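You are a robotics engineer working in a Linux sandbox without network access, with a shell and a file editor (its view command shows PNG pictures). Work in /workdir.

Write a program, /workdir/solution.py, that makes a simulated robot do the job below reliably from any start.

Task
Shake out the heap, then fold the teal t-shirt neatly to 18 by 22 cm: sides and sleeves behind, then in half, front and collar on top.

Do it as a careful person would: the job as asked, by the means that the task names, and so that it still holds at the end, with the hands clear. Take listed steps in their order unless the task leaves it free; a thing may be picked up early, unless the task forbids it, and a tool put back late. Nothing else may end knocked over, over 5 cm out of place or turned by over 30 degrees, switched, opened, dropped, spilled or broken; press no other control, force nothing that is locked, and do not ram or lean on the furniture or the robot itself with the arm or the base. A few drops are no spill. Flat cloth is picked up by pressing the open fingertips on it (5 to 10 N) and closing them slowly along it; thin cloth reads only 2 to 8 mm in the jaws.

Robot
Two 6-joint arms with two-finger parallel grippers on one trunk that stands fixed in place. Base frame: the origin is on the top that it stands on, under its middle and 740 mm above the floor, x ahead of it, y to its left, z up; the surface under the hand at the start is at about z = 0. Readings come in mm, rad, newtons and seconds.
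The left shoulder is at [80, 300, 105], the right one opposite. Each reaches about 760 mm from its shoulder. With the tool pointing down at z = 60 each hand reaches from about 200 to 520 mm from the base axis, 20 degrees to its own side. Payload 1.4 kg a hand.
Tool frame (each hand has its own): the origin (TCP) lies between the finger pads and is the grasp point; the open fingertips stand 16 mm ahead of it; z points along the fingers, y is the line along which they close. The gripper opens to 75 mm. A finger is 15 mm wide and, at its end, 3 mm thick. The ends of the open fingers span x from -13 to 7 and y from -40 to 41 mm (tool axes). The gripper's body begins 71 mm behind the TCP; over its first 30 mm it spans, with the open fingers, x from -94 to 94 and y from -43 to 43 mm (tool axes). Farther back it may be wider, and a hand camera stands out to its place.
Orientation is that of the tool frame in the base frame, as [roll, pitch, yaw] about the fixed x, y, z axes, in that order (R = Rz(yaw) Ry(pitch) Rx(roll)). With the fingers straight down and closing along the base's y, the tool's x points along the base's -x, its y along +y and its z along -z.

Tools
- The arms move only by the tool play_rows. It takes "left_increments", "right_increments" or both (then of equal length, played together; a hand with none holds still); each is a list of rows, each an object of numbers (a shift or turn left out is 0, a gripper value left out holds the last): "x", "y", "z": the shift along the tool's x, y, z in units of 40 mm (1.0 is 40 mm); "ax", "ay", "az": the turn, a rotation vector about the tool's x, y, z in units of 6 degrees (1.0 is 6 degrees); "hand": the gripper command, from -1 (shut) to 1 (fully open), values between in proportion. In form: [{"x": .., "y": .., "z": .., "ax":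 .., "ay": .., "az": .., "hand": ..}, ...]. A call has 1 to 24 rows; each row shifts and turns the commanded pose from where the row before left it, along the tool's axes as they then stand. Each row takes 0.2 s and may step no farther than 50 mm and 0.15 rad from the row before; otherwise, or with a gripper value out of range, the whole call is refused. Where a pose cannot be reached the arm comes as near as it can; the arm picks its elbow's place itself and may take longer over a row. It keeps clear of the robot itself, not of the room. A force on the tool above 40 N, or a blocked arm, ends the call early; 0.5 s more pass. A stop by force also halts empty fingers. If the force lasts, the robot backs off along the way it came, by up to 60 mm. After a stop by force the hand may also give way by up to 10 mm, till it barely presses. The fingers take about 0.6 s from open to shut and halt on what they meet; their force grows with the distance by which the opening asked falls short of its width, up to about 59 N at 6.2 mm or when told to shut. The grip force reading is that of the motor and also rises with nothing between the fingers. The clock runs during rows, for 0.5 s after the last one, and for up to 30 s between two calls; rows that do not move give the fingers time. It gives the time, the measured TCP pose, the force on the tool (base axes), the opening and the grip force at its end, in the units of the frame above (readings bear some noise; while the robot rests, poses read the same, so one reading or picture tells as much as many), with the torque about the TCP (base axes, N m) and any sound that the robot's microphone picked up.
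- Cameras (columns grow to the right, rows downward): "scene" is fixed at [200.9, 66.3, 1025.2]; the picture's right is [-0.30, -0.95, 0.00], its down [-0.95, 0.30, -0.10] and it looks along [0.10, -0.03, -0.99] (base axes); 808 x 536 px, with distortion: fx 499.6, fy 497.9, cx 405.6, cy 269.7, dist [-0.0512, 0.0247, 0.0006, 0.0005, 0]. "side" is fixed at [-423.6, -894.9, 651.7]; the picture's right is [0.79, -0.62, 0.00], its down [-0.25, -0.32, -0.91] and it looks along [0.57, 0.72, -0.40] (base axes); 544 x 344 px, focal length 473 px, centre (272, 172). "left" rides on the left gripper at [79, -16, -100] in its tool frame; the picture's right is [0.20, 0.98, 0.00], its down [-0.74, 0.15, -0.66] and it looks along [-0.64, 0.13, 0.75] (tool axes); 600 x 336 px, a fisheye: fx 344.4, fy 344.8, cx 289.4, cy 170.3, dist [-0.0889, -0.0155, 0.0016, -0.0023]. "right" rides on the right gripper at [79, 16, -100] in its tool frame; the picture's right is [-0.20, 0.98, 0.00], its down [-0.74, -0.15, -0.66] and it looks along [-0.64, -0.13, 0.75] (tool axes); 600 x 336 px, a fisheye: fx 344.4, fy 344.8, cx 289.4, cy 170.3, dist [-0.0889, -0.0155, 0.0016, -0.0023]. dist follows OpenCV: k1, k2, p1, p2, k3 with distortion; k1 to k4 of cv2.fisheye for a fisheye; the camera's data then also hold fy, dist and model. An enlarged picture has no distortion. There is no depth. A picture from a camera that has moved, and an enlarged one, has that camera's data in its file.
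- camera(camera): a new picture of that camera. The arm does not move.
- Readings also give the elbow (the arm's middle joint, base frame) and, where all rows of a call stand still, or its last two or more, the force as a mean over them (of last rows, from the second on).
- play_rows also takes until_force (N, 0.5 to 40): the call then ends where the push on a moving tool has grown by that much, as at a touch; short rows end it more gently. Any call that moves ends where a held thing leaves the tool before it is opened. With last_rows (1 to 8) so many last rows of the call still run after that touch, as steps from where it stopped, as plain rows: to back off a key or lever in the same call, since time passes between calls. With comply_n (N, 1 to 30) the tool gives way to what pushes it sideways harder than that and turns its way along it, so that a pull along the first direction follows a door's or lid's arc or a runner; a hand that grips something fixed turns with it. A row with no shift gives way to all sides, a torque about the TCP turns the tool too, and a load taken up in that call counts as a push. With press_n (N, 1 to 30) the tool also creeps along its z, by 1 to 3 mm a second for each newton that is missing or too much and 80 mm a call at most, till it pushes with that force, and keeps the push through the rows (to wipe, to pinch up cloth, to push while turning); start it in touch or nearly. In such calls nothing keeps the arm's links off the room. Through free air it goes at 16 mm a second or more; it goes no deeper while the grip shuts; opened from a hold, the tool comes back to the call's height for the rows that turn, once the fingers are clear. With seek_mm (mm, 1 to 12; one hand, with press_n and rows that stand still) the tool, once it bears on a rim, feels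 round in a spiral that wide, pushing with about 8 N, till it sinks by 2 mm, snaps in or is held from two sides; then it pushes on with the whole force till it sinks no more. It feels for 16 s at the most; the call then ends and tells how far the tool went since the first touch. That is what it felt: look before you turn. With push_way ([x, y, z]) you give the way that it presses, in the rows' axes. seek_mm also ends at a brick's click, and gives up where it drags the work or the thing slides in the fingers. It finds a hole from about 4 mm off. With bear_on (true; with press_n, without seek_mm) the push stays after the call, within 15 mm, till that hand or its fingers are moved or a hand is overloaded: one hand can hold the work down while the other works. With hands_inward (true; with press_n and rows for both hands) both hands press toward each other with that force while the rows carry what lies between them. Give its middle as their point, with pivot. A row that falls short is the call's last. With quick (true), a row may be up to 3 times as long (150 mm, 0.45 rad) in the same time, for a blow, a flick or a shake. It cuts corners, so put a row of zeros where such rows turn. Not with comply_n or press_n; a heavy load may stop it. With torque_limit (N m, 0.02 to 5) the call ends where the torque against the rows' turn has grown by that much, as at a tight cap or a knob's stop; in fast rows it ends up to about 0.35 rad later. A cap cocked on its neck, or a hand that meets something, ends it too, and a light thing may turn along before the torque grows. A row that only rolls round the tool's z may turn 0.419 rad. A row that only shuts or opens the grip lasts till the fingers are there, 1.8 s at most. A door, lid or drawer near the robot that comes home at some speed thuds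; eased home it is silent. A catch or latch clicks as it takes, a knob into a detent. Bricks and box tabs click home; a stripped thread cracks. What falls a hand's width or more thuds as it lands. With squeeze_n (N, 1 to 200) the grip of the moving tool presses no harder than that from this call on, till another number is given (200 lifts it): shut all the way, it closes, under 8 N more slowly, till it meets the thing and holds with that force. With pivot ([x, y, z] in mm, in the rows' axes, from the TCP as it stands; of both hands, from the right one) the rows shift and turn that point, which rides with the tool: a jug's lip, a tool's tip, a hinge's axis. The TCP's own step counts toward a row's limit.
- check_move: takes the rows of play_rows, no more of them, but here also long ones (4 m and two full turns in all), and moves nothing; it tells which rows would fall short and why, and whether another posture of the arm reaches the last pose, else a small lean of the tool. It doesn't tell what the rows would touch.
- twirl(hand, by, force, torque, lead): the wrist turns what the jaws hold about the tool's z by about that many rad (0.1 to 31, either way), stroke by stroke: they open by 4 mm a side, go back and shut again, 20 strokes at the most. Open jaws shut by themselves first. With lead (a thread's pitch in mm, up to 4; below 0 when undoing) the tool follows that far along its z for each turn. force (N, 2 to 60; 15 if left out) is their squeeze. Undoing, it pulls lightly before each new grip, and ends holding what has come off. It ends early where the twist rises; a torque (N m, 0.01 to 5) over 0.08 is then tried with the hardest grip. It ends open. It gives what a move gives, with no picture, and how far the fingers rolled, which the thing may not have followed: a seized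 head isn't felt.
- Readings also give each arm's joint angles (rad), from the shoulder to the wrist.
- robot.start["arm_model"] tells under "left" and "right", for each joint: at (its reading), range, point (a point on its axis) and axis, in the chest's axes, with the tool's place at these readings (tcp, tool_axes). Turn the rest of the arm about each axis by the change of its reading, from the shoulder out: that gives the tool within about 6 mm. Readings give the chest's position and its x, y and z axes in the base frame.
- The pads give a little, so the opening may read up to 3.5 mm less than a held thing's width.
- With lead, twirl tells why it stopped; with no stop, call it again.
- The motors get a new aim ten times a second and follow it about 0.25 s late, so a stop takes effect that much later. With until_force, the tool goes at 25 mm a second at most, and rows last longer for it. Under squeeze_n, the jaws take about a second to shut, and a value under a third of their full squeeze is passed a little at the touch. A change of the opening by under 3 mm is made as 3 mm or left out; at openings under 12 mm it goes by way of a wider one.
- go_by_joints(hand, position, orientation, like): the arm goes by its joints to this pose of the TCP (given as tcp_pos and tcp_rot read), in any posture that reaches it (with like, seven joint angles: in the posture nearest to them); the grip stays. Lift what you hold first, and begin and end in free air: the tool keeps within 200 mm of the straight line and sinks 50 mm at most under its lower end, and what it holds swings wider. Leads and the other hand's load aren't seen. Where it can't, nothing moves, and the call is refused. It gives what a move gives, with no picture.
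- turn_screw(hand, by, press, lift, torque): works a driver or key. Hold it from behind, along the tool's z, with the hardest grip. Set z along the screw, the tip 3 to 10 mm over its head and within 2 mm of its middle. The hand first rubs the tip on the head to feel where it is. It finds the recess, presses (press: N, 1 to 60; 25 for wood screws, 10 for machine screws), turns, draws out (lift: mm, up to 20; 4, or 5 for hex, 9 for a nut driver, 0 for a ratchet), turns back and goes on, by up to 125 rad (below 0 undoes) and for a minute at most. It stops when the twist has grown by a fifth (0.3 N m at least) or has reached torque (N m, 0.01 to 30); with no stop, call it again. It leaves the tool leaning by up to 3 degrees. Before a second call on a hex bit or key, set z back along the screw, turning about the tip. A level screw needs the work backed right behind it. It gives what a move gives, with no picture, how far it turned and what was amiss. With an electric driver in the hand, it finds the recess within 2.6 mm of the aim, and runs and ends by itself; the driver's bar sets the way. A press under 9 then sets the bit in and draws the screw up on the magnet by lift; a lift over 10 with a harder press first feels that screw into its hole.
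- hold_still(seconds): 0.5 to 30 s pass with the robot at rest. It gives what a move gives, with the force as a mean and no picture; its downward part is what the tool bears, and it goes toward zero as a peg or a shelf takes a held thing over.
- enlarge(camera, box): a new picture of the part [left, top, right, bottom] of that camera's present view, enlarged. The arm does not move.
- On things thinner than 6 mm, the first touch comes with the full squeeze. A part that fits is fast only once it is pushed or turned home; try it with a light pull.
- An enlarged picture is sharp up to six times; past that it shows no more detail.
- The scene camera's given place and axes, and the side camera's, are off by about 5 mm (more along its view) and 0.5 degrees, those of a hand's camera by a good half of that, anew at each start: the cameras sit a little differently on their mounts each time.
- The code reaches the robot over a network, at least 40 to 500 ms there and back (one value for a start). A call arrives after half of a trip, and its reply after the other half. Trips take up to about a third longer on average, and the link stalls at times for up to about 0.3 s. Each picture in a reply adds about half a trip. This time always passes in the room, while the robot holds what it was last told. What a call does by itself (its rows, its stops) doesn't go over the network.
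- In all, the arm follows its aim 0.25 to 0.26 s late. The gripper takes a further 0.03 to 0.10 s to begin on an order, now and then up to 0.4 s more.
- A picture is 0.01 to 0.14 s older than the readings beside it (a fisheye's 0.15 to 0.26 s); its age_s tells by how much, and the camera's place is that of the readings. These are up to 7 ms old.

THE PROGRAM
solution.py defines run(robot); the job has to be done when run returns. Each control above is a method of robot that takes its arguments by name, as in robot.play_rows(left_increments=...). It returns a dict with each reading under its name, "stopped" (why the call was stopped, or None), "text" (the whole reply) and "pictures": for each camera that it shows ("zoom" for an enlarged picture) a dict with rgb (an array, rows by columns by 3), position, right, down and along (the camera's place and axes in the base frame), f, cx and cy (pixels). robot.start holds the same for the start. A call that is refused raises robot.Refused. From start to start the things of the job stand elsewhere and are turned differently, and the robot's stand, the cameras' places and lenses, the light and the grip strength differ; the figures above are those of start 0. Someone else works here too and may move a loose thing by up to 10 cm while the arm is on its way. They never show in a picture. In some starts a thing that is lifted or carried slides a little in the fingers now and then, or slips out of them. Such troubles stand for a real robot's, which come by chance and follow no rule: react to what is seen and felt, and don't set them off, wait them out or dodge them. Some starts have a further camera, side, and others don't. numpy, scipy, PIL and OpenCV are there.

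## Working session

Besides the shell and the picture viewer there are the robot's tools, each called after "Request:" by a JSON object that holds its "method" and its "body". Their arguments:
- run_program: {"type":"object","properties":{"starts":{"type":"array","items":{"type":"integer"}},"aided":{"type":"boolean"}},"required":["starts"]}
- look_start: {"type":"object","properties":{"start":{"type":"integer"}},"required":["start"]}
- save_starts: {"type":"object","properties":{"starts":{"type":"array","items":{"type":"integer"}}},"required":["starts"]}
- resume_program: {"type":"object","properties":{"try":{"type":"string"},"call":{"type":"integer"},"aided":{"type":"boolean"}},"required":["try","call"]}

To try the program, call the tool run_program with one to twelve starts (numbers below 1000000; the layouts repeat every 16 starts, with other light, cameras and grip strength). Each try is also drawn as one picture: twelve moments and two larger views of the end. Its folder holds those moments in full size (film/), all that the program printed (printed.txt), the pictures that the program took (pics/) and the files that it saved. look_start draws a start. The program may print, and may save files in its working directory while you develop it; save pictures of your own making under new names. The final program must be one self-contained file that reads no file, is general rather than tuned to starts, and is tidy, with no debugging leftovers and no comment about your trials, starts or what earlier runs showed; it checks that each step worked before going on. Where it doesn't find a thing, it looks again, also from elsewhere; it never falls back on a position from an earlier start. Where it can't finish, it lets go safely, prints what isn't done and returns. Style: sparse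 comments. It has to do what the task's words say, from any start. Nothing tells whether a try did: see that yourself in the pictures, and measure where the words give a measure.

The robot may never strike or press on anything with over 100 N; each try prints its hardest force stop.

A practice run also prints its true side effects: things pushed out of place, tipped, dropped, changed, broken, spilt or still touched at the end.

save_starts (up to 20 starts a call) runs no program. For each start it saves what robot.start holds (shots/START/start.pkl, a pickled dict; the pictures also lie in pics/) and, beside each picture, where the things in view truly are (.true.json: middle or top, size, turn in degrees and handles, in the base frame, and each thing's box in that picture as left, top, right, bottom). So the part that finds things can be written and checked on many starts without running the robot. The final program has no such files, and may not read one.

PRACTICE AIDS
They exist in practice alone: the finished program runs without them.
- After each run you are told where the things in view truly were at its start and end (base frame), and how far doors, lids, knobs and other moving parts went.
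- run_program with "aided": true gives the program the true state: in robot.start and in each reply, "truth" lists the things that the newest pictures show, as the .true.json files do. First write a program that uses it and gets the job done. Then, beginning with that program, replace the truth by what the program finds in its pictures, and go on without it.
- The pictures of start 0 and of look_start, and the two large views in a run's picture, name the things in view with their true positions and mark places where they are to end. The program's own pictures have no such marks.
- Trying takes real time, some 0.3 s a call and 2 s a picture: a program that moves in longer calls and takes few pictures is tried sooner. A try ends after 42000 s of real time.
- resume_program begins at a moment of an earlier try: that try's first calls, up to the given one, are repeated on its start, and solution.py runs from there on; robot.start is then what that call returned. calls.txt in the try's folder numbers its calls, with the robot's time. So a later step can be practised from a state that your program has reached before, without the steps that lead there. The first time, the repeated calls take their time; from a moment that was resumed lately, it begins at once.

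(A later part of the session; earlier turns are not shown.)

```bash
cd /workdir; cat dev/part2.py
```

```text
# ---------------------------------------------------------------- the job

class Job:
    def __init__(self, robot):
        self.robot = robot
        self.overhead = Overhead(robot.start["pictures"]["scene"])
        self.edge = self.overhead.table_edge
        # An edge that the hands overhang at rest has no wall behind it.
        self.arms = Arms(robot, self.edge if self.edge > 480 else 620)
        self.shunned = self.kept = self.half_width = None
        self.by_hem, self.hem_seen, self.latest = False, False, "left"
        self.rounds = self.regrips = self.lays = 0

    def look(self):
        return View(self.overhead, self.robot.camera(camera="scene")["pictures"]["scene"], self.arms)

    def survey(self):
        """A view with the hands out of the way, and elsewhere if the shirt is not seen then."""
        arms = self.arms
        if any(np.linalg.norm(arms.aim[side].tip - arms.parked(side).tip) > 20 for side in SIDES):
            arms.move(*self.retreat(SIDES))
        view = self.look()
        if len(view.points) < 12000:
            arms.move(arms.pair(380, 200, 300))
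            view = max(view, self.look(), key=lambda seen: len(seen.points))
        if len(view.points) < 4000:
            raise Setback("the shirt is not to be seen")
        return view

    def opening(self, sides, gap=60, poses=None):
        return {side: (poses or self.arms.aim)[side]._replace(gap=gap) for side in sides}

    def raised(self, poses, by, **pace):
        return dict({side: self.arms.like(side, tip + by * UP, axes, gap) for side, (tip, axes, gap) in poses.items()}, **pace)

    def retreat(self, sides):
        """Steps that take open hands up from the cloth and park them."""
        arms = self.arms
        rise = {side: arms.like(side, at(arms.aim[side].tip, max(arms.aim[side].tip[2], 110))) for side in sides}
        return dict(rise, pace=50), {side: arms.parked(side, 75) for side in sides}

    def let_go(self, *sides):
        self.arms.move(self.opening(sides), *self.retreat(sides))

    def grip_for(self, targets, gap):
        """Pinching poses for targets of place and closing heading; None if one is out of reach."""
        arms, grip = self.arms, {}
        poses = {side: arms.free(side, at(targets[side][0], 0), tilt=0.3) if side in targets else arms.pose(side)
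                 for side in SIDES}
        for side, (place, closing) in targets.items():
            axes = pinch_axes(side, place, closing, arms.wall, posture(OTHER[side], *poses[OTHER[side]][:2])[1])
            if axes is None or place[0] > self.edge - 12:
                return None
            poses[side] = grip[side] = Pose(at(place, 0), axes, gap)
        return grip

    def pinch(self, targets, gap, seen=None):
        grip = self.grip_for(targets, gap)
        if not grip:
            raise Setback("the place to pinch is out of reach")
        # After a miss the pinch goes deeper and leans, for one finger may have passed over the cloth.
        grips = [{side: self.arms.like(side, tip + at(deeper * heading(targets[side][1] - np.pi / 2), 0), axes @ spin([lean, 0, 0]), gap)
                  for side, (tip, axes, _) in grip.items()} for deeper, lean in ((5, 0.09), (10, -0.09))]
        self.grasp([grip] + grips, seen)

    def grasp(self, grips, seen=None, over=85):
        """Pinches the cloth; a hand that misses tries the next grip. seen is checked again on arrival."""
        arms = self.arms
        arms.move(self.raised(grips[0], over))
        if seen is not None and self.look().differs(seen):
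            raise Setback("the shirt has been moved")
        steps, empty = [], list(grips[0])
        lag = {side: arms.swivel_lag(side) for side in empty}
        for grip in grips:
            poses = {side: grip[side]._replace(tip=grip[side].tip + lag[side]) for side in empty}
            arms.move(*steps, self.raised(poses, 22, pace=50), self.raised(poses, -7, rows=2))
            pressed = {side: self.pressing(side) for side in empty}
            arms.move(pressed, self.opening(empty, 0, pressed))
            empty = [side for side in empty if not arms.holds(side)]
            if not empty:
                return
            steps = [self.raised(self.opening(empty, 0), 40), {"rows": 1}]
        arms.move(*steps)
        raise Setback(f"the {empty[0]} hand caught no cloth")

    def pressing(self, side):
        """The pose in which the fingertips, now on the cloth or nearly, press with about 7 N."""
        aim, sunk, push = self.arms.aim[side], -self.arms.lag(side)[2], self.arms.state[side + "_force"][2]
        return aim._replace(tip=aim.tip - UP * max(0, 8 - sunk, min(2 * (7 - push), 19 - sunk)))

    def shake(self, top):
        low = {side: pose._replace(tip=pose.tip - 110 * UP) for side, pose in top.items()}
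        return [dict(low, rows=1), dict(top, rows=1)] * 2 + [{"rows": 1}]

    # ---- shaking out

    def shake_out(self):
        """Goes from hold to hold until the shirt lies flat, face down, its hem toward the robot."""
        self.by_hem, self.lays = False, 0
        for _ in range(40):
            if self.arms.state["clock"] > LAST_SHAKE:
                break
            holding = [side for side in SIDES if self.arms.holds(side)]
            try:
                if not holding:
                    self.take_hold()
                elif len(holding) == 1:
                    self.take_tail(holding[0])
                elif not self.by_hem:
                    self.spread()
                elif self.lay_by_hem():
                    return
            except Setback as trouble:
                print("setback:", trouble)
                self.by_hem = False
                self.free_empty_hands()
        raise Setback("the shirt could not be spread out")

    def free_empty_hands(self):
        empty = [side for side in SIDES if not self.arms.holds(side)]
        if empty:
            self.let_go(*empty)

    def take_hold(self):
        view = self.survey()
        corners, fit = view.square_end()
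        needed, self.hem_seen = 0.78 if self.hem_seen else 0.86, False
        if fit > needed and self.lays < 3 and self.grip_for(self.hem_targets(view, corners), 40):
            return self.take_hem(view, corners)
        self.lays = 0
        for lobe in view.lobes(self.shunned):
            for side in SIDES:
                if self.grip_for({side: lobe}, 50):
                    return self.pinch({side: lobe}, 50, view)
        raise Setback("no corner of the shirt is within reach")

    def take_hem(self, view, corners):
        try:
            self.pinch(self.hem_targets(view, corners), 40, view)
            self.by_hem = True
        except Setback:
            self.lays += 1
            self.hem_seen = True
            self.let_go(*SIDES)
            raise

    @staticmethod
    def hem_targets(view, corners):
        across = unit(corners["left"] - corners["right"])
        outward = {side: unit([-across[1], across[0]] + SIGN[side] * across) for side in SIDES}
        return {side: (view.extreme(corners[side], 50, way) - 22 * way, angle(-way) + np.pi / 2)
                for side, way in outward.items()}

    def take_tail(self, side):
        """Hangs the shirt from one hand, draws it out on the table and pinches its far end."""
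        arms, other, sign = self.arms, OTHER[side], SIGN[side]
        x, y, z = arms.aim[side].tip

        def to(*tip, **pace):
            return {side: arms.free(side, tip), **pace}

        top = to(260, -200 * sign, 540)
        arms.move(to(max(x, 200), 0.8 * y, max(z, 170)), to(260, -40 * sign, 380), top, *self.shake(top),
                  {"rows": 1}, holding=[side])
        arms.move(to(260, -200 * sign, 480, pace=60), to(270, 60 * sign, 270, pace=60),
                  to(280, 310 * sign, 95, pace=60), holding=[side])
        self.regrips, self.shunned = 0, None
        view = self.look()
        tail = view.tail(arms.tip(side)) if len(view.points) else None
        if tail is None or not self.grip_for({other: tail}, 40):
            arms.move(to(280, 100 * sign, 50))
            self.shunned = arms.tip(side)
            return self.let_go(side)
        self.pinch({other: tail}, 40)
        self.latest = other
        if np.linalg.norm(arms.tip(side) - arms.tip(other)) < 350:
            self.let_go(side)

    def lift(self, x, half, z):
        arms = self.arms
        rise = {side: arms.free(side, [max(tip[0], 230), tip[1], max(tip[2], 130)])
                for side, (tip, _, _) in arms.aim.items()}
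        return rise, arms.pair(max(x, 300), half - 15, 280), arms.pair(x, half, z)

    def half_span(self):
        return np.linalg.norm(self.arms.tip("left") - self.arms.tip("right")) / 2

    def spread(self):
        """Shakes the shirt between both hands, lays it down and takes a better hold."""
        arms = self.arms
        half = min(self.half_span() + 8, 215)
        arms.move(*self.lift(245, half, 470), holding=SIDES)
        while arms.lag("left")[1] - arms.lag("right")[1] < 15 and half < 245:
            half += 16
            arms.move(arms.pair(245, half, 470), holding=SIDES)
        half = self.half_span() - 10
        end = min(arms.wall - 65, self.edge - 48, 470)
        top = arms.pair(245, half, 470)
        arms.move(top, *self.shake(top), arms.pair(245, half, 405, rows=2),
                  arms.pair(max(end - 185, half - 35), half, 318, rows=2), arms.pair(end, half, 60, pace=50), holding=SIDES)
        view = self.look()
        self.regrips += 1
        print("fit", view.square_end()[1], half)
        if view.square_end()[1] > 0.86:
            self.hem_seen = True
            self.let_go(*SIDES)
        elif half < 155 and len(view.points) > 100000 and not self.lays:
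            self.by_hem = True
        elif self.regrips < 3 and len(view.points) > 45000:
            self.regrip(view)
        else:
            # A hold that made things worse is given up, and so is one that was kept in vain before.
            keep = OTHER[self.latest] if self.regrips == 2 else self.latest
            self.kept = OTHER[keep] if keep == self.kept else keep
            self.let_go(OTHER[self.kept])

    def regrip(self, view):
        """The hand nearer to the corner that hangs between the hands takes that corner instead."""
        arms = self.arms
        hands = arms.tip(self.latest), arms.tip(OTHER[self.latest])
        place, _ = next(view.hanging_corners(*hands))
        side = "left" if place[1] > 0 else "right"
        self.rounds += self.regrips == 1
        for last in (False, True):
            arms.move(self.opening([side]), {side: arms.free(side, [400, 300 * SIGN[side], 170])})
            view = self.look()
            target = min(view.hanging_corners(*hands), key=lambda corner: np.linalg.norm(corner[0] - place))
            # Two corners may lie on each other, so every other round the edge beside them is taken.
            if self.regrips == 1 and self.rounds % 2 == V["beside"]:
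                target = view.edge_beside(target[0], arms.tip(OTHER[side]))
            try:
                self.pinch({side: target}, 30)
                self.latest = side
                return
            except Setback:
                if last:
                    raise

    def lay_by_hem(self):
        """Shakes the shirt by its hem and lays it down collar first; tells whether it then lies right."""
        arms = self.arms
        half = self.half_span() + 6
        far = min(arms.wall - 24, 535)
        near = far - 437 if self.edge > 480 else 84
        top = arms.pair(330, half, 490)
        arms.move(*self.lift(330, half, 490), *self.shake(top), holding=SIDES)

        def end(x, z, **pace):
            return dict({side: arms.like(side, [x, half * SIGN[side], z], mirrored_axes(side, -50, 4, 0))
                         for side in SIDES}, **pace)

        arms.move(arms.pair(far - 30, half, 470, rows=4), arms.pair(far, half, 450, rows=2), arms.pair(far, half, 410, rows=2),
                  arms.pair(far - 40, half, 370, pace=35), arms.pair(300, half, 200, pace=45), end(near + 55, 40, pace=45),
                  end(near, 10, pace=30), end(near, -2), holding=SIDES)
        if self.look().print_area > 2500:
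            return self.turn_about(half)
        arms.move(self.opening(SIDES, 38), end(near + 10, 60, pace=40), arms.pair(230, 220, 120), self.retreat(SIDES)[1])
        self.by_hem = False
        self.lays += 1
        return self.lies_flat(self.survey())

    def turn_about(self, half):
        """Sets the hem down crosswise and takes each corner with the other hand."""
        arms = self.arms
        x = {"left": min(165 + 1.85 * half, self.edge - 40), "right": 165}

        def crosswise(y, z, **pace):
            return dict({side: arms.free(side, [x[side], y - 38 * SIGN[side], z], tilt=0.5) for side in SIDES}, **pace)

        arms.move(*self.lift(300, half, 400), crosswise(70, 380), crosswise(10, 120, pace=45),
                  crosswise(-75, 10, pace=35), holding=SIDES)
        corners = {OTHER[side]: arms.tip(side)[:2] for side in SIDES}
        self.let_go(*SIDES)
        view = self.survey()
        self.take_hem(view, corners)

    def lies_flat(self, view):
        frame = Frame(view)
        out = np.concatenate([frame.side(view, side, 220)[1] for side in SIDES])
        half = self.half_width = np.median(out)
        shoulders = min(frame.reach(view, side, frame.length - 125) for side in SIDES)
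        print("flat?", frame.origin, frame.along, frame.length, half, np.percentile(abs(out - half), 90), shoulders)
        return (frame.length > SHIRT_LENGTH - 25 and half > 140 and np.percentile(abs(out - half), 90) < 14
                and shoulders > half - 15 and abs(frame.across[0]) < 0.2 and view.print_area < 800)

    # ---- folding

    def inspect(self, folded):
        """A view of the shirt and its axes; the sides that are folded have to show straight creases."""
        view = self.survey()
        frame = Frame(view, folded, self.half_width)
        print("frame", frame.origin, frame.along, frame.length)
        for side in folded:
            out = frame.side(view, side, frame.length - 45)[1]
            print("   crease", side, out[::4].round())
            if len(out) < 20 or np.percentile(abs(out - STRIP_WIDTH / 2), 88) > 20:
                raise Setback(f"the {side} side is not folded straight")
        return view, frame

    def choose(self, folds, steps):
        """The first way of folding that the arms can reach."""
        for fold in folds:
            if self.arms.reaches(*steps(fold)):
                return fold
            print("plan refused", self.robot.last["text"][:300])
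        raise Setback("the fold is out of reach")

    def try_grasp(self, grips, view):
        try:
            self.grasp(grips, view, 60)
            return True
        except Setback as trouble:
            print("setback:", trouble)
            self.let_go(*SIDES)
            return False

    def fold_sides(self):
        self.fold_side("left", ())
        self.fold_side("right", ("left",))

    def fold_side(self, side, folded):
        for _ in range(2):
            view, frame = self.inspect(folded)
            fold = self.choose((SideFold(self.arms, view, frame, side, posture) for posture in SideFold.POSTURES),
                               lambda plan: [self.raised(plan.grips[0], 60), plan.grips[0], self.opening(SIDES, 0, plan.grips[0]),
                                             *plan.carry(), *plan.leave()])
            if self.try_grasp(fold.grips, view):
                fold.station = {hand: frame.local(self.arms.aim[hand].tip[:2])[0] for hand in SIDES}
                self.arms.move(*fold.carry(), holding=SIDES)
                return self.arms.move(*fold.leave(), self.retreat(SIDES)[1])
        raise Setback(f"the {side} edge could not be picked up")

    def take_strip(self, places):
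        """Pinches the strip at the places that are picked in a fresh view."""
        for _ in range(2):
            view = self.survey()
            frame = Frame(view, SIDES)
            if self.try_grasp([HalfFold.grip(self.arms, frame, places(view, frame, depth)) for depth in (15, 19, 11)], view):
                return frame
        raise Setback("the folded strip could not be picked up")

    def bring_collar_up(self):
        """Draws a collar that hangs over the table's edge onto the table."""
        def waist(view, frame, depth):
            return {side: frame.world(225, SIGN[side] * (frame.reach(view, side, 225) + 4 - depth)) for side in SIDES}

        frame = self.take_strip(waist)
        way = frame.origin[0] + SHIRT_LENGTH + 22 - self.edge
        fold = self.choose((HalfFold(self.arms, frame, posture, 0) for posture in HalfFold.POSTURES),
                           lambda plan: plan.pleat(way) + plan.leave(0))
        self.arms.move(*fold.pleat(way), holding=SIDES)
        self.arms.move(*fold.leave(0), self.retreat(SIDES)[1])

    def fold_in_half(self):
        arms = self.arms
        if self.inspect(SIDES)[0].overhangs:
            self.bring_collar_up()
        frame = self.take_strip(HalfFold.shoulders)
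        # The strip is drawn straight and its hem clear of the camera post's foot.
        way = max(0, min(85 + SHIRT_LENGTH - frame.origin[0] - frame.length,
                         arms.wall - 42 - max(arms.tip(side)[0] for side in SIDES)))
        arms.move(dict({side: arms.like(side, at(arms.tip(side)[:2] + way * frame.along, 18)) for side in SIDES}, pace=14),
                  holding=SIDES)
        frame = Frame(self.look(), SIDES)
        print("hem", frame.origin, frame.along)
        fold = self.choose((HalfFold(arms, frame, posture, short) for short in (V["short"], 26) for posture in HalfFold.POSTURES),
                           lambda plan: plan.carry() + plan.leave())
        arms.move(*fold.carry(), holding=SIDES)
        arms.move(*fold.leave(), self.retreat(SIDES)[1])
        self.check_packet()

    def check_packet(self):
        view = self.survey()
        width, length = sorted(cv2.minAreaRect(np.float32(view.outline))[1])
        area, print_area = view.packet()
        print("folded", width, length, area / (width * length), print_area, np.hypot(*view.points.T).min())
        if max(abs(length - FOLDED_LENGTH), abs(width - FOLDED_WIDTH)) > 20 or area < 0.88 * width * length:
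            raise Setback(f"it measures {width / 10:.1f} by {length / 10:.1f} cm, or is uneven")
        if print_area < 3000:
            raise Setback("its front is not on top")

    def give_up_hold(self):
        """Lowers whatever is held, lets go and parks the hands."""
        arms = self.arms
        for _ in range(2):
            try:
                held = {side: arms.like(side, np.minimum(arms.aim[side].tip, [self.edge - 55, np.inf, 60]))
                        for side in SIDES if arms.holds(side)}
                if held:
                    arms.move(held)
                return self.let_go(*SIDES)
            except Setback:
                arms.move(self.opening(SIDES))


def run(robot):
    job = Job(robot)
    stages = {"shaken out": job.shake_out, "folded at its sides": job.fold_sides, "folded in half": job.fold_in_half}
    while True:
        done = 0
        try:
            for stage in stages.values():
                stage()
                done += 1
            print("The shirt is shaken out and folded.")
            return
        except Setback as trouble:
            print("setback:", trouble)
            job.give_up_hold()
            if job.arms.state["clock"] > LAST_BEGINNING:
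                print(f"Not done: the shirt is not properly {', nor '.join(list(stages)[done:])} ({trouble}).")
                return
```

```bash
cd /workdir; cat dev/hook.py; cat dev/exp.py; cat /tmp/e.py; cat dev/build.sh; ls runs; ls dev; nproc
```

```text
# ================================================================ development only
import os, pickle, time, sys, traceback, builtins
START = int(os.getcwd().split('_start')[-1].split('_')[0]); RUN = os.path.basename(os.getcwd()).split('_')[0]
LOG = open('log.txt', 'w'); T0 = time.time(); COUNT = [0, 0]; LIMIT = [200]
np.set_printoptions(precision=2, suppress=True, linewidth=200)
def print(*a): builtins.print(*a, file=LOG, flush=True)
class Timeout(Exception): pass
class Spy:
    def __init__(s, robot): s.r = robot; s.Refused = robot.Refused; s.start = s.last = robot.start if 'scene' in (robot.start.get('pictures') or {}) else {**robot.start, **robot.camera(camera='scene')}
    def __getattr__(s, name):
        def call(**kw):
            s.last = getattr(s.r, name)(**kw); COUNT[1] += 1; return s.last
        return call
_move = Arms.move
def move(self, *steps, **kw):
    if self.state['clock'] > LIMIT[0]: raise Timeout()
    try: _move(self, *steps, **kw)
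    finally:
        r = self.state
        odd = [l for l in r['text'].split('\n') if not l.startswith(('left_', 'right_', 'chest', 'clock', 'stops so')) and 'joints allow' not in l]
        if odd: print('   !', odd)
        print(f"#{COUNT[1]} [{r['clock']:.1f}|{time.time()-T0:.0f}] {sys._getframe(1).f_code.co_name}", ' | '.join(
            f"{k[0]} {np.round(self.tip(k)).astype(int)} e{np.round(-self.lag(k)).astype(int)} F{np.round(r[k+'_force']).astype(int)} o{r[k+'_opening']} f{r[k+'_finger_force']:.0f} t{np.degrees(np.arcsin(self.pose(k).axes[2,1])):.0f}" for k in SIDES if any(k in s for s in steps)))
Arms.move = move
_look = Job.look
def px(p): return tuple(int(v) for v in (np.asarray(p)[:2] - CORNER)[::-1])
def save(view): cv2.imwrite(view.name + '.jpg', view.im[::-1, ::-1, ::-1][60:, 160:880])
def look(self):
    view = _look(self); r = self.robot.last; p = r['pictures']['scene']; call = COUNT[1]
    f = sys._getframe(1); tag = f.f_code.co_name
    if tag == 'grasp': return view
    if tag == 'survey': tag = f.f_back.f_code.co_name
    if tag == 'inspect': tag = f.f_back.f_back.f_code.co_name
    truth = ([t for t in r.get('truth') or [] if 'shirt' in t['name']] or [None])[0]
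    rec = {'scene': p, 'truth': truth, 'read': {k: v for k, v in self.arms.state.items() if k != 'pictures'}}
    view.im = view.top.copy()
    if len(view.points) and ZOOM:
        uv = View.sample(self.overhead.lookup.transpose(2, 0, 1)[0], view.outline), View.sample(self.overhead.lookup.transpose(2, 0, 1)[1], view.outline)
        box = [max(uv[0].min() - 8, 0), max(uv[1].min() - 8, 0), min(uv[0].max() + 8, 807), min(uv[1].max() + 8, 535)]
        if tag.startswith(('fold', 'lay', 'take_st', 'check')) and f.f_code.co_name == 'survey':
            rec['zoom'] = self.robot.enlarge(camera='scene', box=[int(v) for v in box])['pictures']['zoom']
    COUNT[0] += 1; view.name = f'v{COUNT[0]:02d}_{tag}'
    pickle.dump(rec, open(view.name + '.pkl', 'wb'))
    if 'zoom' in rec: cv2.imwrite('z' + view.name[1:] + '.jpg', rec['zoom']['rgb'][..., ::-1])
    print(f'#{call}   ', view.name, 'area', len(view.points), 'print', view.print_area, *(('open', truth['lies_open'], 'top', truth['top_z'], np.array(truth['own_corners'] + [truth['neck']]).astype(int).tolist()) if truth else ()))
    if truth:
        for q in truth['own_corners'] + [truth['neck']]: cv2.circle(view.im, px(q), 4, (255, 0, 0), 1)
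    self.shown = view; save(view)
    return view
Job.look = look
_grasp = Job.grasp
def grasp(self, poses, *a):
    for k, (tip, axes, gap) in poses[0].items():
        d = axes[:2, 1]; xy = tip[:2]
        cv2.line(self.shown.im, px(xy + gap / 2 * d), px(xy - gap / 2 * d), (255, 255, 0), 2)
        print('    pinch', k, xy, 'closing %.0f' % np.degrees(angle(d)), 'fingers', axes[:, 2])
    save(self.shown)
    return _grasp(self, poses, *a)
Job.grasp = grasp
_path = Arms.path
def path(self, steps):
    out = _path(self, steps); least = (999,)
    for i in range(len(next(iter(out.values())))):
        now = {k: out[k][i] if k in out else self.aim[k] for k in SIDES}
        a, b = (posture(k, *now[k][:2])[1] for k in SIDES)
        d = np.linalg.norm(a[:, None] - b, axis=2) - RADII[:, None] - RADII
        least = min(least, (round(d.min()), 'row', i, 'balls', *map(int, np.unravel_index(d.argmin(), d.shape))))
        for k in out:
            m = room(k, *now[k][:2], self.wall)
            if m < 0.0: print('    ? room', k, i, now[k].tip, round(m, 2))
    if least[0] < 15: print('    ? arms apart', least)
    return out
Arms.path = path
ZOOM = True
full_run = run
def run(robot):
    print('began', time.strftime('%H:%M:%S'), os.getcwd(), V)
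    try: experiment(Job(Spy(robot)))
    except Exception: print(traceback.format_exc())
V = dict(high=64, extra=(40, 16), short=6, beside=1 if START in (10, 26, 19) else 0)
def experiment(job):
    LIMIT[0] = 150
    job.shake_out()
    LIMIT[0] = job.arms.state['clock'] + 90
    job.fold_sides()
    job.fold_in_half()
V = dict(wide=(21, -1), low=28, gap=28, wipe=(-28, 6), long=19)
def experiment(job):
    LIMIT[0] = job.arms.state['clock'] + 100
    job.lies_flat(job.survey())
    job.fold_sides()
    job.fold_in_half()
#!/bin/sh
cd /workdir; cat dev/part1.py dev/part2.py dev/hook.py ${1:-dev/exp.py} > solution.py
002_start1
003_start0
004_start0
004_start14
004_start2
004_start6
005_start0
005_start10
005_start11
005_start14
005_start15
005_start2
005_start3
005_start4
005_start5
005_start6
005_start7
005_start8
006_start0
007_start0
007_start14
007_start2
007_start4
007_start6
007_start9
008_start0
008_start3
008_start4
008_start5
009_start0
009_start1
009_start14
009_start2
009_start4
009_start5
009_start6
009_start9
010_start1
011_start4
012_start4
013_start4
014_start4
015_start4
016_start4
017_start4
018_start4
019_start4
020_start4
021_start0
021_start1
021_start12
021_start14
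021_start2
021_start5
021_start6
021_start9
022_start9
023_start9
024_start9
025_start9
026_start10
026_start11
026_start13
026_start2
026_start3
026_start4
026_start7
026_start8
027_start10
027_start13
027_start15
027_start18
027_start19
027_start2
027_start3
027_start5
__pycache__
all0.png
all1.png
build.sh
clr.py
exp.py
exp2.py
exp_fold.py
fake.py
fake2.py
fake3.py
fit.py
fit2.py
geo.py
hook.py
lib0.py
lib1.py
lib2.py
m.png
m2.png
mont.py
o.png
off.py
part1.py
part1_v1.py
part1_v2.py
part1_v3.py
part1_v4.py
part1_v5.py
part2.py
part2_v1.py
part2_v2.py
part2_v3.py
part2_v4.py
part2_v5.py
show.sh
synth.py
top.py
2
```

```bash
cd /workdir; sed -n 315,365p dev/part1.py; cat dev/top.py dev/mont.py; cat dev/fake3.py; ls runs/027_start13 runs/027_start13/film; cat runs/027_start13/log.txt
```

```text
    def __init__(self, picture):
        self.eye = np.array(picture["position"])
        self.set_up(picture, 0, 1)
        grey = self.top_view(picture).mean(axis=2, dtype=np.float32)
        plates = [found for found in (self.find_plate(grey, SIGN[side]) for side in SIDES) if found]
        if plates:
            (true, seen), (true_2, seen_2) = plates[0], plates[-1]
            scale = (seen - seen_2) / (true - true_2) if len(plates) == 2 else 1
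            self.set_up(picture, seen - true * scale, scale)
        self.table_edge = self.find_edge(self.top_view(picture))

    def set_up(self, picture, shift, scale):
        x, y = np.indices(VIEW_SHAPE) + CORNER[:, None, None]
        seen = (x + 1j * y) * scale + shift
        self.lookup = project(picture, np.dstack([seen.real, seen.imag, np.full(VIEW_SHAPE, CLOTH_HEIGHT)]))
        self.covered = ((self.lookup > 1) & (self.lookup < np.array(picture["rgb"].shape[1::-1]) - 2)).all(axis=2)

    def top_view(self, picture):
        return cv2.remap(picture["rgb"], self.lookup, None, cv2.INTER_CUBIC, borderMode=cv2.BORDER_REPLICATE)

    def find_plate(self, grey, sign, reach=28):
        """True and seen place of a base plate's inner end, as complex numbers."""
        x, y = np.mgrid[15:106, 188:237]
        plate = (abs(x - 60) <= 34) & (y >= 200) & (np.hypot(abs(x - 60) - 20, y - 210) > 3)
        pattern = cv2.GaussianBlur(np.float32(~plate), (0, 0), 1.2)[:, ::int(sign)]
        row, column = int(15 - CORNER[0]) - reach, int(min(188 * sign, 236 * sign) - CORNER[1]) - reach
        window = np.s_[row:row + 91 + 2 * reach, column:column + 49 + 2 * reach]
        match = cv2.matchTemplate(grey[window], np.ascontiguousarray(pattern), cv2.TM_CCOEFF_NORMED)
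        down, across = np.unravel_index(match.argmax(), match.shape)
        if match.max() < 0.8 or self.covered[window][down:down + 91, across:across + 49].mean() < 0.85:
            return None
        true = complex(60, 205 * sign)
        return true, true + complex(down - reach, across - reach)

    def find_edge(self, top):
        """The table's far edge: the nearest sharp line of change that runs right across."""
        strip = np.s_[:, int(-170 - CORNER[1]):int(170 - CORNER[1])]
        shade = np.log(cv2.GaussianBlur(top, (0, 0), 1.0)[strip] + 20.0)
        change = np.linalg.norm(np.median(shade[6:] - shade[:-6], axis=1), axis=1)
        x = np.arange(len(change)) + 3 + CORNER[0]
        ends = (x > 330) & ((change > 0.2) | (self.covered[strip][3:-3].mean(axis=1) < 0.6))
        return x[ends].min(initial=620) + 3


class View:
    """The shirt's silhouette in a top view, and what the arms hide."""

    def __init__(self, overhead, picture, arms):
        self.top = overhead.top_view(picture)
        red, green, _ = cv2.split(cv2.GaussianBlur(np.float32(self.top), (0, 0), 1.0))
"""metric top views with a grid from saved zooms: top.py out.png cols pkl..."""
import sys,pickle,os
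exec(open('/workdir/dev/part1.py').read())
def top(f,k=1.15,x0=30,x1=570,y=240):
    d=pickle.load(open(f,'rb')); run=os.path.dirname(f); no=int(run.split('_start')[-1])
    pic=d.get('zoom',d['scene']); ov=Overhead(d['scene'])
    first=sorted(g for g in os.listdir(run) if g.endswith('.pkl'))[0]
    X,Y=np.meshgrid(np.arange(x1,x0,-1/k),np.arange(y,-y,-1/k),indexing='ij')
    got={}
    class O(Overhead):
        def set_up(s,p,shift,scale): got['c']=shift,scale; Overhead.set_up(s,p,shift,scale)
    O(pickle.load(open(os.path.join(run,first),'rb'))['scene']); shift,scale=got['c']
    z=(X+1j*Y)*scale+shift; P=np.dstack([z.real,z.imag,np.full(X.shape,8.)])
    im=cv2.remap(d['scene']['rgb'],project(d['scene'],P),None,cv2.INTER_CUBIC)
    if 'zoom' in d: cv2.remap(pic['rgb'],project(pic,P),None,cv2.INTER_CUBIC,dst=im,borderMode=cv2.BORDER_TRANSPARENT)
    im=np.ascontiguousarray(im[...,::-1])
    for x in range(50,x1,50):
        for yy in range(-200,201,50): cv2.drawMarker(im,(int((y-yy)*k),int((x1-x)*k)),(0,0,255) if yy==0 or x%100==0 and yy%100==0 else (0,0,0),cv2.MARKER_CROSS,5)
        if x%100==0: cv2.putText(im,str(x),(2,int((x1-x)*k)+4),0,.4,(0,0,160))
    cv2.putText(im,os.path.basename(run)+'/'+os.path.basename(f)[:-4],(2,12),0,.45,(0,0,255)); return im
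ims=[top(f) for f in sys.argv[3:]]; c=int(sys.argv[2]); ims+=[ims[0]*0]*(-len(ims)%c)
cv2.imwrite(sys.argv[1],np.vstack([np.hstack(ims[i:i+c]) for i in range(0,len(ims),c)]))
import sys,cv2,numpy as np,os
def mont(files,out,cols=4,w=480):
    ims=[]
    for f in files:
        im=cv2.imread(f) if isinstance(f,str) else f
        s=w/im.shape[1]; im=cv2.resize(im,(w,int(im.shape[0]*s)),interpolation=cv2.INTER_AREA if s<1 else cv2.INTER_CUBIC)
        if isinstance(f,str): cv2.putText(im,f.replace('runs/','').replace('/workdir/','').replace('pics/','')[:-4],(4,14),0,0.45,(0,0,255),1)
        ims.append(im)
    rows=[]
    for i in range(0,len(ims),cols):
        r=ims[i:i+cols]; h=max(x.shape[0] for x in r)
        r=[np.pad(x,((0,h-x.shape[0]),(0,0),(0,0))) for x in r]; r+=[r[0]*0]*(cols-len(r)); rows.append(np.hstack(r))
    cv2.imwrite(out,np.vstack(rows))
if __name__=='__main__': mont(sys.argv[4:],sys.argv[1],int(sys.argv[2]),int(sys.argv[3]))
"""kinematic stand-in that feeds given saved pictures in turn: fake3.py START pkl..."""
import sys,os,pickle,runpy,numpy as np
sys.path.insert(0,'/workdir/dev')
from fake import Fake
class F(Fake):
    def camera(s,camera):
        f=sys._getframe(1); names=[]
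        while f: names.append(f.f_code.co_name); f=f.f_back
        if 'grasp' not in names: s.i+=1
        d=pickle.load(open(s.files[min(s.i,len(s.files)-1)],'rb'))
        r=s.reply(); r['pictures'][camera]=d['scene']; s.t+=.3; return r
    def reply(s):
        r=Fake.reply(s); tip={k:s.p[k]+s.R[k]@[-3,0,16] for k in s.p}
        for k in s.p: r[k+'_tcp_pos'][2]+=max(0,2-tip[k][2])
        return r
no=int(sys.argv[1]); files=[os.path.abspath(f) for f in sys.argv[2:]]
d=f'/tmp/fake/x_start{no}'; os.makedirs(d,exist_ok=True); os.chdir(d)
r=F(no%16); r.i=-1; r.files=files
runpy.run_path('/workdir/solution.py')['run'](r); print(open('log.txt').read())
runs/027_start13:
calls.txt
film
film.png
log.txt
pics
printed.txt
solution.py
v01_take_hold.jpg
v01_take_hold.pkl
v02_take_tail.jpg
v02_take_tail.pkl
v03_spread.jpg
v03_spread.pkl
v04_regrip.jpg
v04_regrip.pkl
v05_spread.jpg
v05_spread.pkl
v06_take_hold.jpg
v06_take_hold.pkl
v07_lay_by_hem.jpg
v07_lay_by_hem.pkl
v08_lay_by_hem.jpg
v08_lay_by_hem.pkl
v09_fold_side.jpg
v09_fold_side.pkl
v10_fold_side.jpg
v10_fold_side.pkl
v11_fold_in_half.jpg
v11_fold_in_half.pkl
v12_take_strip.jpg
v12_take_strip.pkl
v13_fold_in_half.jpg
v13_fold_in_half.pkl
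v14_check_packet.jpg
v14_check_packet.pkl
z08_lay_by_hem.jpg
z09_fold_side.jpg
z10_fold_side.jpg
z11_fold_in_half.jpg
z12_take_strip.jpg
z14_check_packet.jpg

runs/027_start13/film:
00_0s.png
01_14s.png
02_27s.png
03_39s.png
04_58s.png
05_71s.png
06_82s.png
07_90s.png
08_103s.png
09_113s.png
10_120s.png
11_133s.png
began 04:17:19 /workdir/runs/027_start13 {'high': 64, 'extra': (40, 16), 'short': 6, 'beside': 0}
#1 [1.6|4] survey l [293 410 165] e[3 0 0] F[1 0 1] o75.0 f0 t0 | r [ 294 -408  162] e[ 4  2 -3] F[ 2  0 -1] o75.0 f0 t0
#2    v01_take_hold area 25923 print 18 open 0.19 top 97.0 [[231, -157, 2], [251, -101, 1], [248, -40, 1], [296, -187, 1], [280, -114, 61]]
    pinch left [258.14 -40.1 ] closing -36 fingers [-0. -0. -1.]
#3 [5.3|14] grasp l [258 -37  87] e[0 3 2] F[-3  4 -2] o49.9 f0 t0
#5 [7.0|38] grasp l [259 -42   7] e[ 2 -1 14] F[-2 -1  8] o49.7 f0 t1
#6 [8.8|94] grasp l [265 -49   7] e[ 8 -8 14] F[1 0 4] o2.6 f53 t3
#7 [13.6|202] take_tail l [ 261 -199  540] e[1 1 0] F[ 0  0 -2] o2.4 f52 t1
#8 [16.9|274] take_tail l [283 309  97] e[ 3 -1  2] F[1 1 0] o2.4 f53 t-0
#9    v02_take_tail area 50543 print 0 open 0.36 top 127.0 [[260, -110, 2], [267, 94, 2], [306, 302, 86], [316, -30, 1], [332, 205, 2]]
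    pinch right [264.51 -97.3 ] closing 170 fingers [ 0.  0. -1.]
#10 [19.5|347] grasp r [ 263 -101   84] e[-2 -4 -1] F[-2 -3 -1] o40.0 f0 t0
#11 [21.0|387] grasp r [266 -94   4] e[ 3  2 11] F[-1  0  7] o39.8 f0 t-0
#12 [26.9|552] grasp r [269 -94   3] e[ 6  2 10] F[1 1 7] o4.2 f20 t-2
#13 [29.6|617] spread l [250 213 463] e[ 5 -2 -7] F[ 2  1 -4] o2.4 f53 t-0 | r [ 247 -212  468] e[ 2  3 -2] F[ 0 -1 -4] o4.0 f19 t0
#14 [30.5|637] spread l [250 227 466] e[ 5 -4 -4] F[ 1 -1  0] o2.4 f53 t-0 | r [ 245 -227  471] e[0 4 1] F[-1  2  2] o4.0 f18 t0
#15 [31.6|659] spread l [248 238 469] e[ 3 -9 -1] F[ 1  0 -2] o2.4 f52 t-0 | r [ 247 -238  469] e[ 2  9 -1] F[ 0  4 -2] o4.0 f20 t0
#16 [36.1|766] spread l [467 224  60] e[-3 -4  0] F[-5  0 -2] o2.4 f53 t-0 | r [ 466 -224   60] e[-4  4  0] F[-3  1 -2] o4.0 f18 t0
#17    v03_spread area 54441 print 13 open 0.36 top 91.0 [[450, -227, 57], [373, -55, 6], [487, 212, 53], [348, -69, 1], [468, 151, 5]]
fit 0.71629214 228.01758727417769
#18 [38.6|830] regrip r [ 400 -298  163] e[ 0  2 -7] F[ 0  1 -2] o60.3 f0 t-0
#19    v04_regrip area 54301 print 0 open 0.39 top 91.0 [[466, -225, 5], [374, -52, 6], [489, 214, 52], [350, -69, 1], [465, 157, 2]]
    pinch right [353.31 -72.44] closing 124 fingers [ 0.  0. -1.]
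#20 [40.5|869] grasp r [348 -72  86] e[-6  0  1] F[-4 -3 -2] o30.1 f0 t0
#21 [42.0|902] grasp r [355 -72   3] e[ 0  3 10] F[0 1 6] o30.1 f0 t0
#22 [47.9|1045] grasp r [357 -74   3] e[ 1  1 11] F[-1  0  4] o3.5 f16 t-0
#23 [50.5|1109] spread l [248 173 473] e[3 3 3] F[-1 -1  0] o2.2 f53 t-0 | r [ 244 -170  466] e[-1  0 -4] F[ 0  0 -4] o3.3 f16 t0
#24 [51.5|1130] spread l [249 184 471] e[ 4 -2  1] F[ 0 -2  2] o2.2 f53 t-0 | r [ 245 -182  468] e[ 0  4 -2] F[ 0  1 -4] o3.3 f16 t-0
#25 [52.4|1151] spread l [249 197 470] e[ 4 -4  0] F[-1 -1 -2] o2.2 f53 t0 | r [ 246 -196  469] e[ 1  6 -1] F[ 0  3 -3] o3.5 f16 t0
#26 [53.3|1170] spread l [248 209 468] e[ 3 -9 -2] F[ 0 -1 -4] o2.4 f54 t-0 | r [ 244 -210  472] e[-1  8  2] F[0 3 3] o3.5 f17 t1
#27 [57.8|1270] spread l [469 196  61] e[-1 -3  1] F[-5  0 -1] o2.2 f53 t-0 | r [ 465 -196   62] e[-5  4  2] F[-4 -1 -1] o3.5 f16 t0
#28    v05_spread area 68570 print 0 open 0.49 top 92.0 [[278, -128, 2], [366, 157, 3], [482, 188, 55], [464, -196, 60], [453, 55, 23]]
fit 0.9500959 199.49872296425448
#29 [61.1|1326] let_go l [296 411 167] e[6 1 2] F[2 2 1] o74.8 f0 t0 | r [ 293 -410  165] e[3 0 0] F[0 0 1] o75.0 f0 t-0
#30    v06_take_hold area 71588 print 0 open 0.51 top 48.0 [[277, -128, 2], [366, 158, 3], [476, 165, 8], [464, -193, 6], [452, 52, 23]]
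    pinch left [357.82 136.67] closing 32 fingers [ 0. -0. -1.]
    pinch right [ 295.55 -112.04] closing 123 fingers [ 0.  0. -1.]
#31 [63.8|1334] grasp l [355 138  87] e[-3  1  2] F[-3  3 -1] o39.8 f0 t-0 | r [ 292 -116   87] e[-3 -4  2] F[-3 -3 -2] o40.0 f0 t0
#33 [65.5|1352] grasp l [359 134   4] e[ 1 -3 11] F[ 1 -2  8] o39.6 f0 t0 | r [ 296 -110    3] e[ 1  1 10] F[1 0 6] o40.0 f0 t0
#34 [71.4|1507] grasp l [361 135   4] e[ 3 -2 11] F[ 1 -1  6] o2.6 f10 t1 | r [ 296 -109    2] e[ 1  2 12] F[1 0 7] o4.0 f16 t0
#35 [75.5|1602] lay_by_hem l [329 129 491] e[-1 -3  1] F[ 0  0 -1] o2.4 f9 t-0 | r [ 328 -131  485] e[-2  1 -5] F[ 0  1 -3] o4.0 f16 t0
    ? arms apart (12, 'row', 23, 'balls', 5, 5)
#37 [82.0|1740] lay_by_hem l [100 120   8] e[  2 -12  10] F[ 1 -2  9] o2.4 f9 t-2 | r [  99 -122    5] e[ 1 10  7] F[1 0 9] o3.7 f16 t1
#38    v07_lay_by_hem area 110136 print 0 open 0.86 top 24.0 [[86, -147, 1], [99, 142, 1], [414, 154, 7], [399, -116, 1], [502, -2, 2]]
    ? arms apart (12, 'row', 0, 'balls', 5, 5)
#39 [85.5|1794] lay_by_hem l [288 409 167] e[-2 -1  2] F[-3 -2 -2] o75.0 f0 t0 | r [ 291 -410  163] e[ 1  0 -2] F[-2  2 -3] o74.8 f0 t-0
#40    v08_lay_by_hem area 129915 print 0 open 0.88 top 24.0 [[79, -140, 2], [88, 137, 2], [414, 154, 7], [399, -116, 1], [502, -2, 2]]
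flat? [85.88  2.98] [ 1.   -0.02] 430.2803103284041 149.26279807361453 6.749644263757219 172.7916286152068
#42    v09_fold_side area 129917 print 0 open 0.88 top 24.0 [[79, -140, 2], [88, 137, 2], [414, 154, 7], [399, -116, 1], [502, -2, 2]]
frame [85.88  2.85] [ 1.   -0.02] 430.29057131995864
   edge {'left': np.float64(197.33136812974413), 'right': np.float64(144.80482277705966)} line {'left': 88.0, 'right': 88.0}
    pinch left [394.44 189.89] closing 48 fingers [ 0.15 -0.15 -0.98]
    pinch right [133.24 138.86] closing 90 fingers [-0.29 -0.08 -0.95]
#45 [89.4|1808] grasp l [392 192  63] e[-2  2  3] F[-1  1 -1] o36.1 f0 t-1 | r [134 136  63] e[ 0 -3  3] F[-2 -4 -2] o35.9 f0 t3
#47 [90.9|1823] grasp l [399 189   6] e[ 4  0 13] F[-1  1  8] o36.1 f0 t-0 | r [132 138   5] e[ 0 -1 12] F[ 0 -2  4] o35.6 f0 t-4
#48 [93.2|1873] grasp l [394 183   6] e[ 0 -6 13] F[ 0 -1  8] o2.0 f53 t-2 | r [130 139   5] e[-2  0 19] F[ 0 -2  5] o3.7 f53 t-4
#49 [95.7|1927] fold_side l [388  29  29] e[-3  0  4] F[-3  4 -2] o2.0 f53 t5 | r [133  50  25] e[ 2  1 -3] F[1 2 0] o3.3 f53 t42
#50 [99.6|1984] fold_side l [289 407 163] e[-1 -3 -2] F[-1  0 -1] o75.0 f0 t1 | r [ 290 -407  166] e[0 3 1] F[-2  1 -2] o74.8 f0 t0
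#51    v10_fold_side area 100620 print 0 open 0.69 top 32.0 [[74, -135, 2], [91, 27, 18], [416, 66, 18], [395, -113, 1], [496, 4, 2]]
frame [79.17  8.63] [ 1.   -0.02] 430.0572594772694
   crease left [ 70.  72.  76.  79.  82.  85.  86.  87.  88.  88.  89.  88.  94.  97. 101. 103.]
   edge {'right': np.float64(175.0461316949099), 'left': np.float64(144.8268347641475)} line {'right': np.float64(81.8059412987578), 'left': np.float64(92.0)}
    pinch right [ 381.55 -166.13] closing 130 fingers [ 0.16  0.15 -0.98]
    pinch left [ 122.04 -128.88] closing 88 fingers [-0.29  0.09 -0.95]
#54 [102.9|1994] grasp l [ 124 -131   58] e[ 2 -2 -2] F[-2  4  0] o36.1 f0 t-0 | r [ 378 -169   62] e[-3 -3  2] F[-3 -1 -1] o35.9 f0 t0
#56 [104.4|2011] grasp l [ 120 -132   14] e[ 0 -3 21] F[ 3 -3  8] o35.9 f0 t3 | r [ 383 -165    5] e[ 2 -1 12] F[0 0 8] o35.9 f0 t0
#57 [105.7|2049] grasp l [ 119 -134   12] e[-1 -5 19] F[ 3 -3  7] o2.6 f53 t3 | r [ 380 -160    5] e[-1  5 12] F[0 1 8] o2.6 f53 t2
#58 [108.2|2133] fold_side l [125 -43  31] e[ 3 -3  3] F[ 1 -1  1] o2.6 f54 t-43 | r [379 -40  29] e[-3 -2  4] F[-4 -3 -1] o2.6 f53 t-5
#59 [112.1|2195] fold_side l [294 407 167] e[ 4 -3  2] F[-2 -2 -2] o75.0 f0 t-1 | r [ 289 -409  165] e[-1  1  0] F[-1  1 -2] o75.0 f0 t-0
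#60    v11_fold_in_half area 73727 print 16 open 0.51 top 40.0 [[88, -65, 14], [103, 44, 18], [411, 67, 18], [409, -65, 16], [496, 3, 2]]
frame [80.74 16.75] [ 1.   -0.02] 427.5855427438395
   crease left [73. 80. 87. 91. 92. 94. 93. 92. 91. 91. 89. 89. 90. 91. 91.]
   crease right [94. 90. 82. 77. 87. 88. 90. 90. 90. 90. 89. 90. 90. 92. 92.]
#62    v12_take_strip area 73734 print 14 open 0.51 top 40.0 [[88, -65, 14], [103, 44, 18], [411, 67, 18], [409, -65, 16], [496, 3, 2]]
    pinch left [468.22  90.84] closing 44 fingers [ 0.38 -0.39 -0.84]
    pinch right [475.95 -65.34] closing 134 fingers [ 0.39  0.38 -0.84]
#64 [115.1|2208] grasp l [468  95  64] e[0 4 4] F[-4  2 -2] o36.1 f0 t0 | r [473 -70  61] e[-3 -5  1] F[-4 -2 -1] o36.1 f0 t0
#66 [116.7|2226] grasp l [480  82  20] e[14 -6 27] F[0 1 8] o36.1 f0 t1 | r [483 -62  12] e[ 9  1 19] F[ 0 -1  5] o36.1 f0 t-0
#67 [118.2|2261] grasp l [480  76  20] e[ 13 -12  27] F[0 0 9] o2.9 f54 t0 | r [484 -58  12] e[ 9  5 19] F[0 1 4] o2.4 f54 t-0
#68 [119.4|2295] fold_in_half l [483  75  22] e[-2 -1  4] F[-3  1  0] o2.9 f53 t-1 | r [486 -57  20] e[-2  1  2] F[-3 -1 -1] o2.4 f53 t1
#69    v13_fold_in_half area 69329 print 0 open 0.51 top 40.0 [[103, -63, 19], [119, 42, 17], [431, 65, 16], [429, -70, 17], [513, -3, 2]]
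hem [95.01 14.5 ] [ 1.   -0.02]
    ? arms apart (12, 'row', 19, 'balls', 5, 5)
#71 [124.0|2429] fold_in_half l [164  69  27] e[  8 -10   9] F[ 2 -2  3] o2.9 f54 t15 | r [150 -47  27] e[3 6 9] F[2 1 2] o2.2 f53 t-15
    ? arms apart (12, 'row', 2, 'balls', 5, 5)
#72 [132.1|2642] fold_in_half l [291 412 167] e[1 2 2] F[-3 -2 -3] o75.0 f0 t0 | r [ 288 -409  166] e[-2  1  1] F[-2  2 -2] o74.8 f0 t-0
#73    v14_check_packet area 34581 print 477 open 0.29 top 41.0 [[76, -39, 17], [95, 44, 13], [252, 61, 13], [262, -70, 9], [128, 14, 14]]
folded 199.65147399902344 228.86715698242188 0.9206090117233322 4796 72.12489168102785
```

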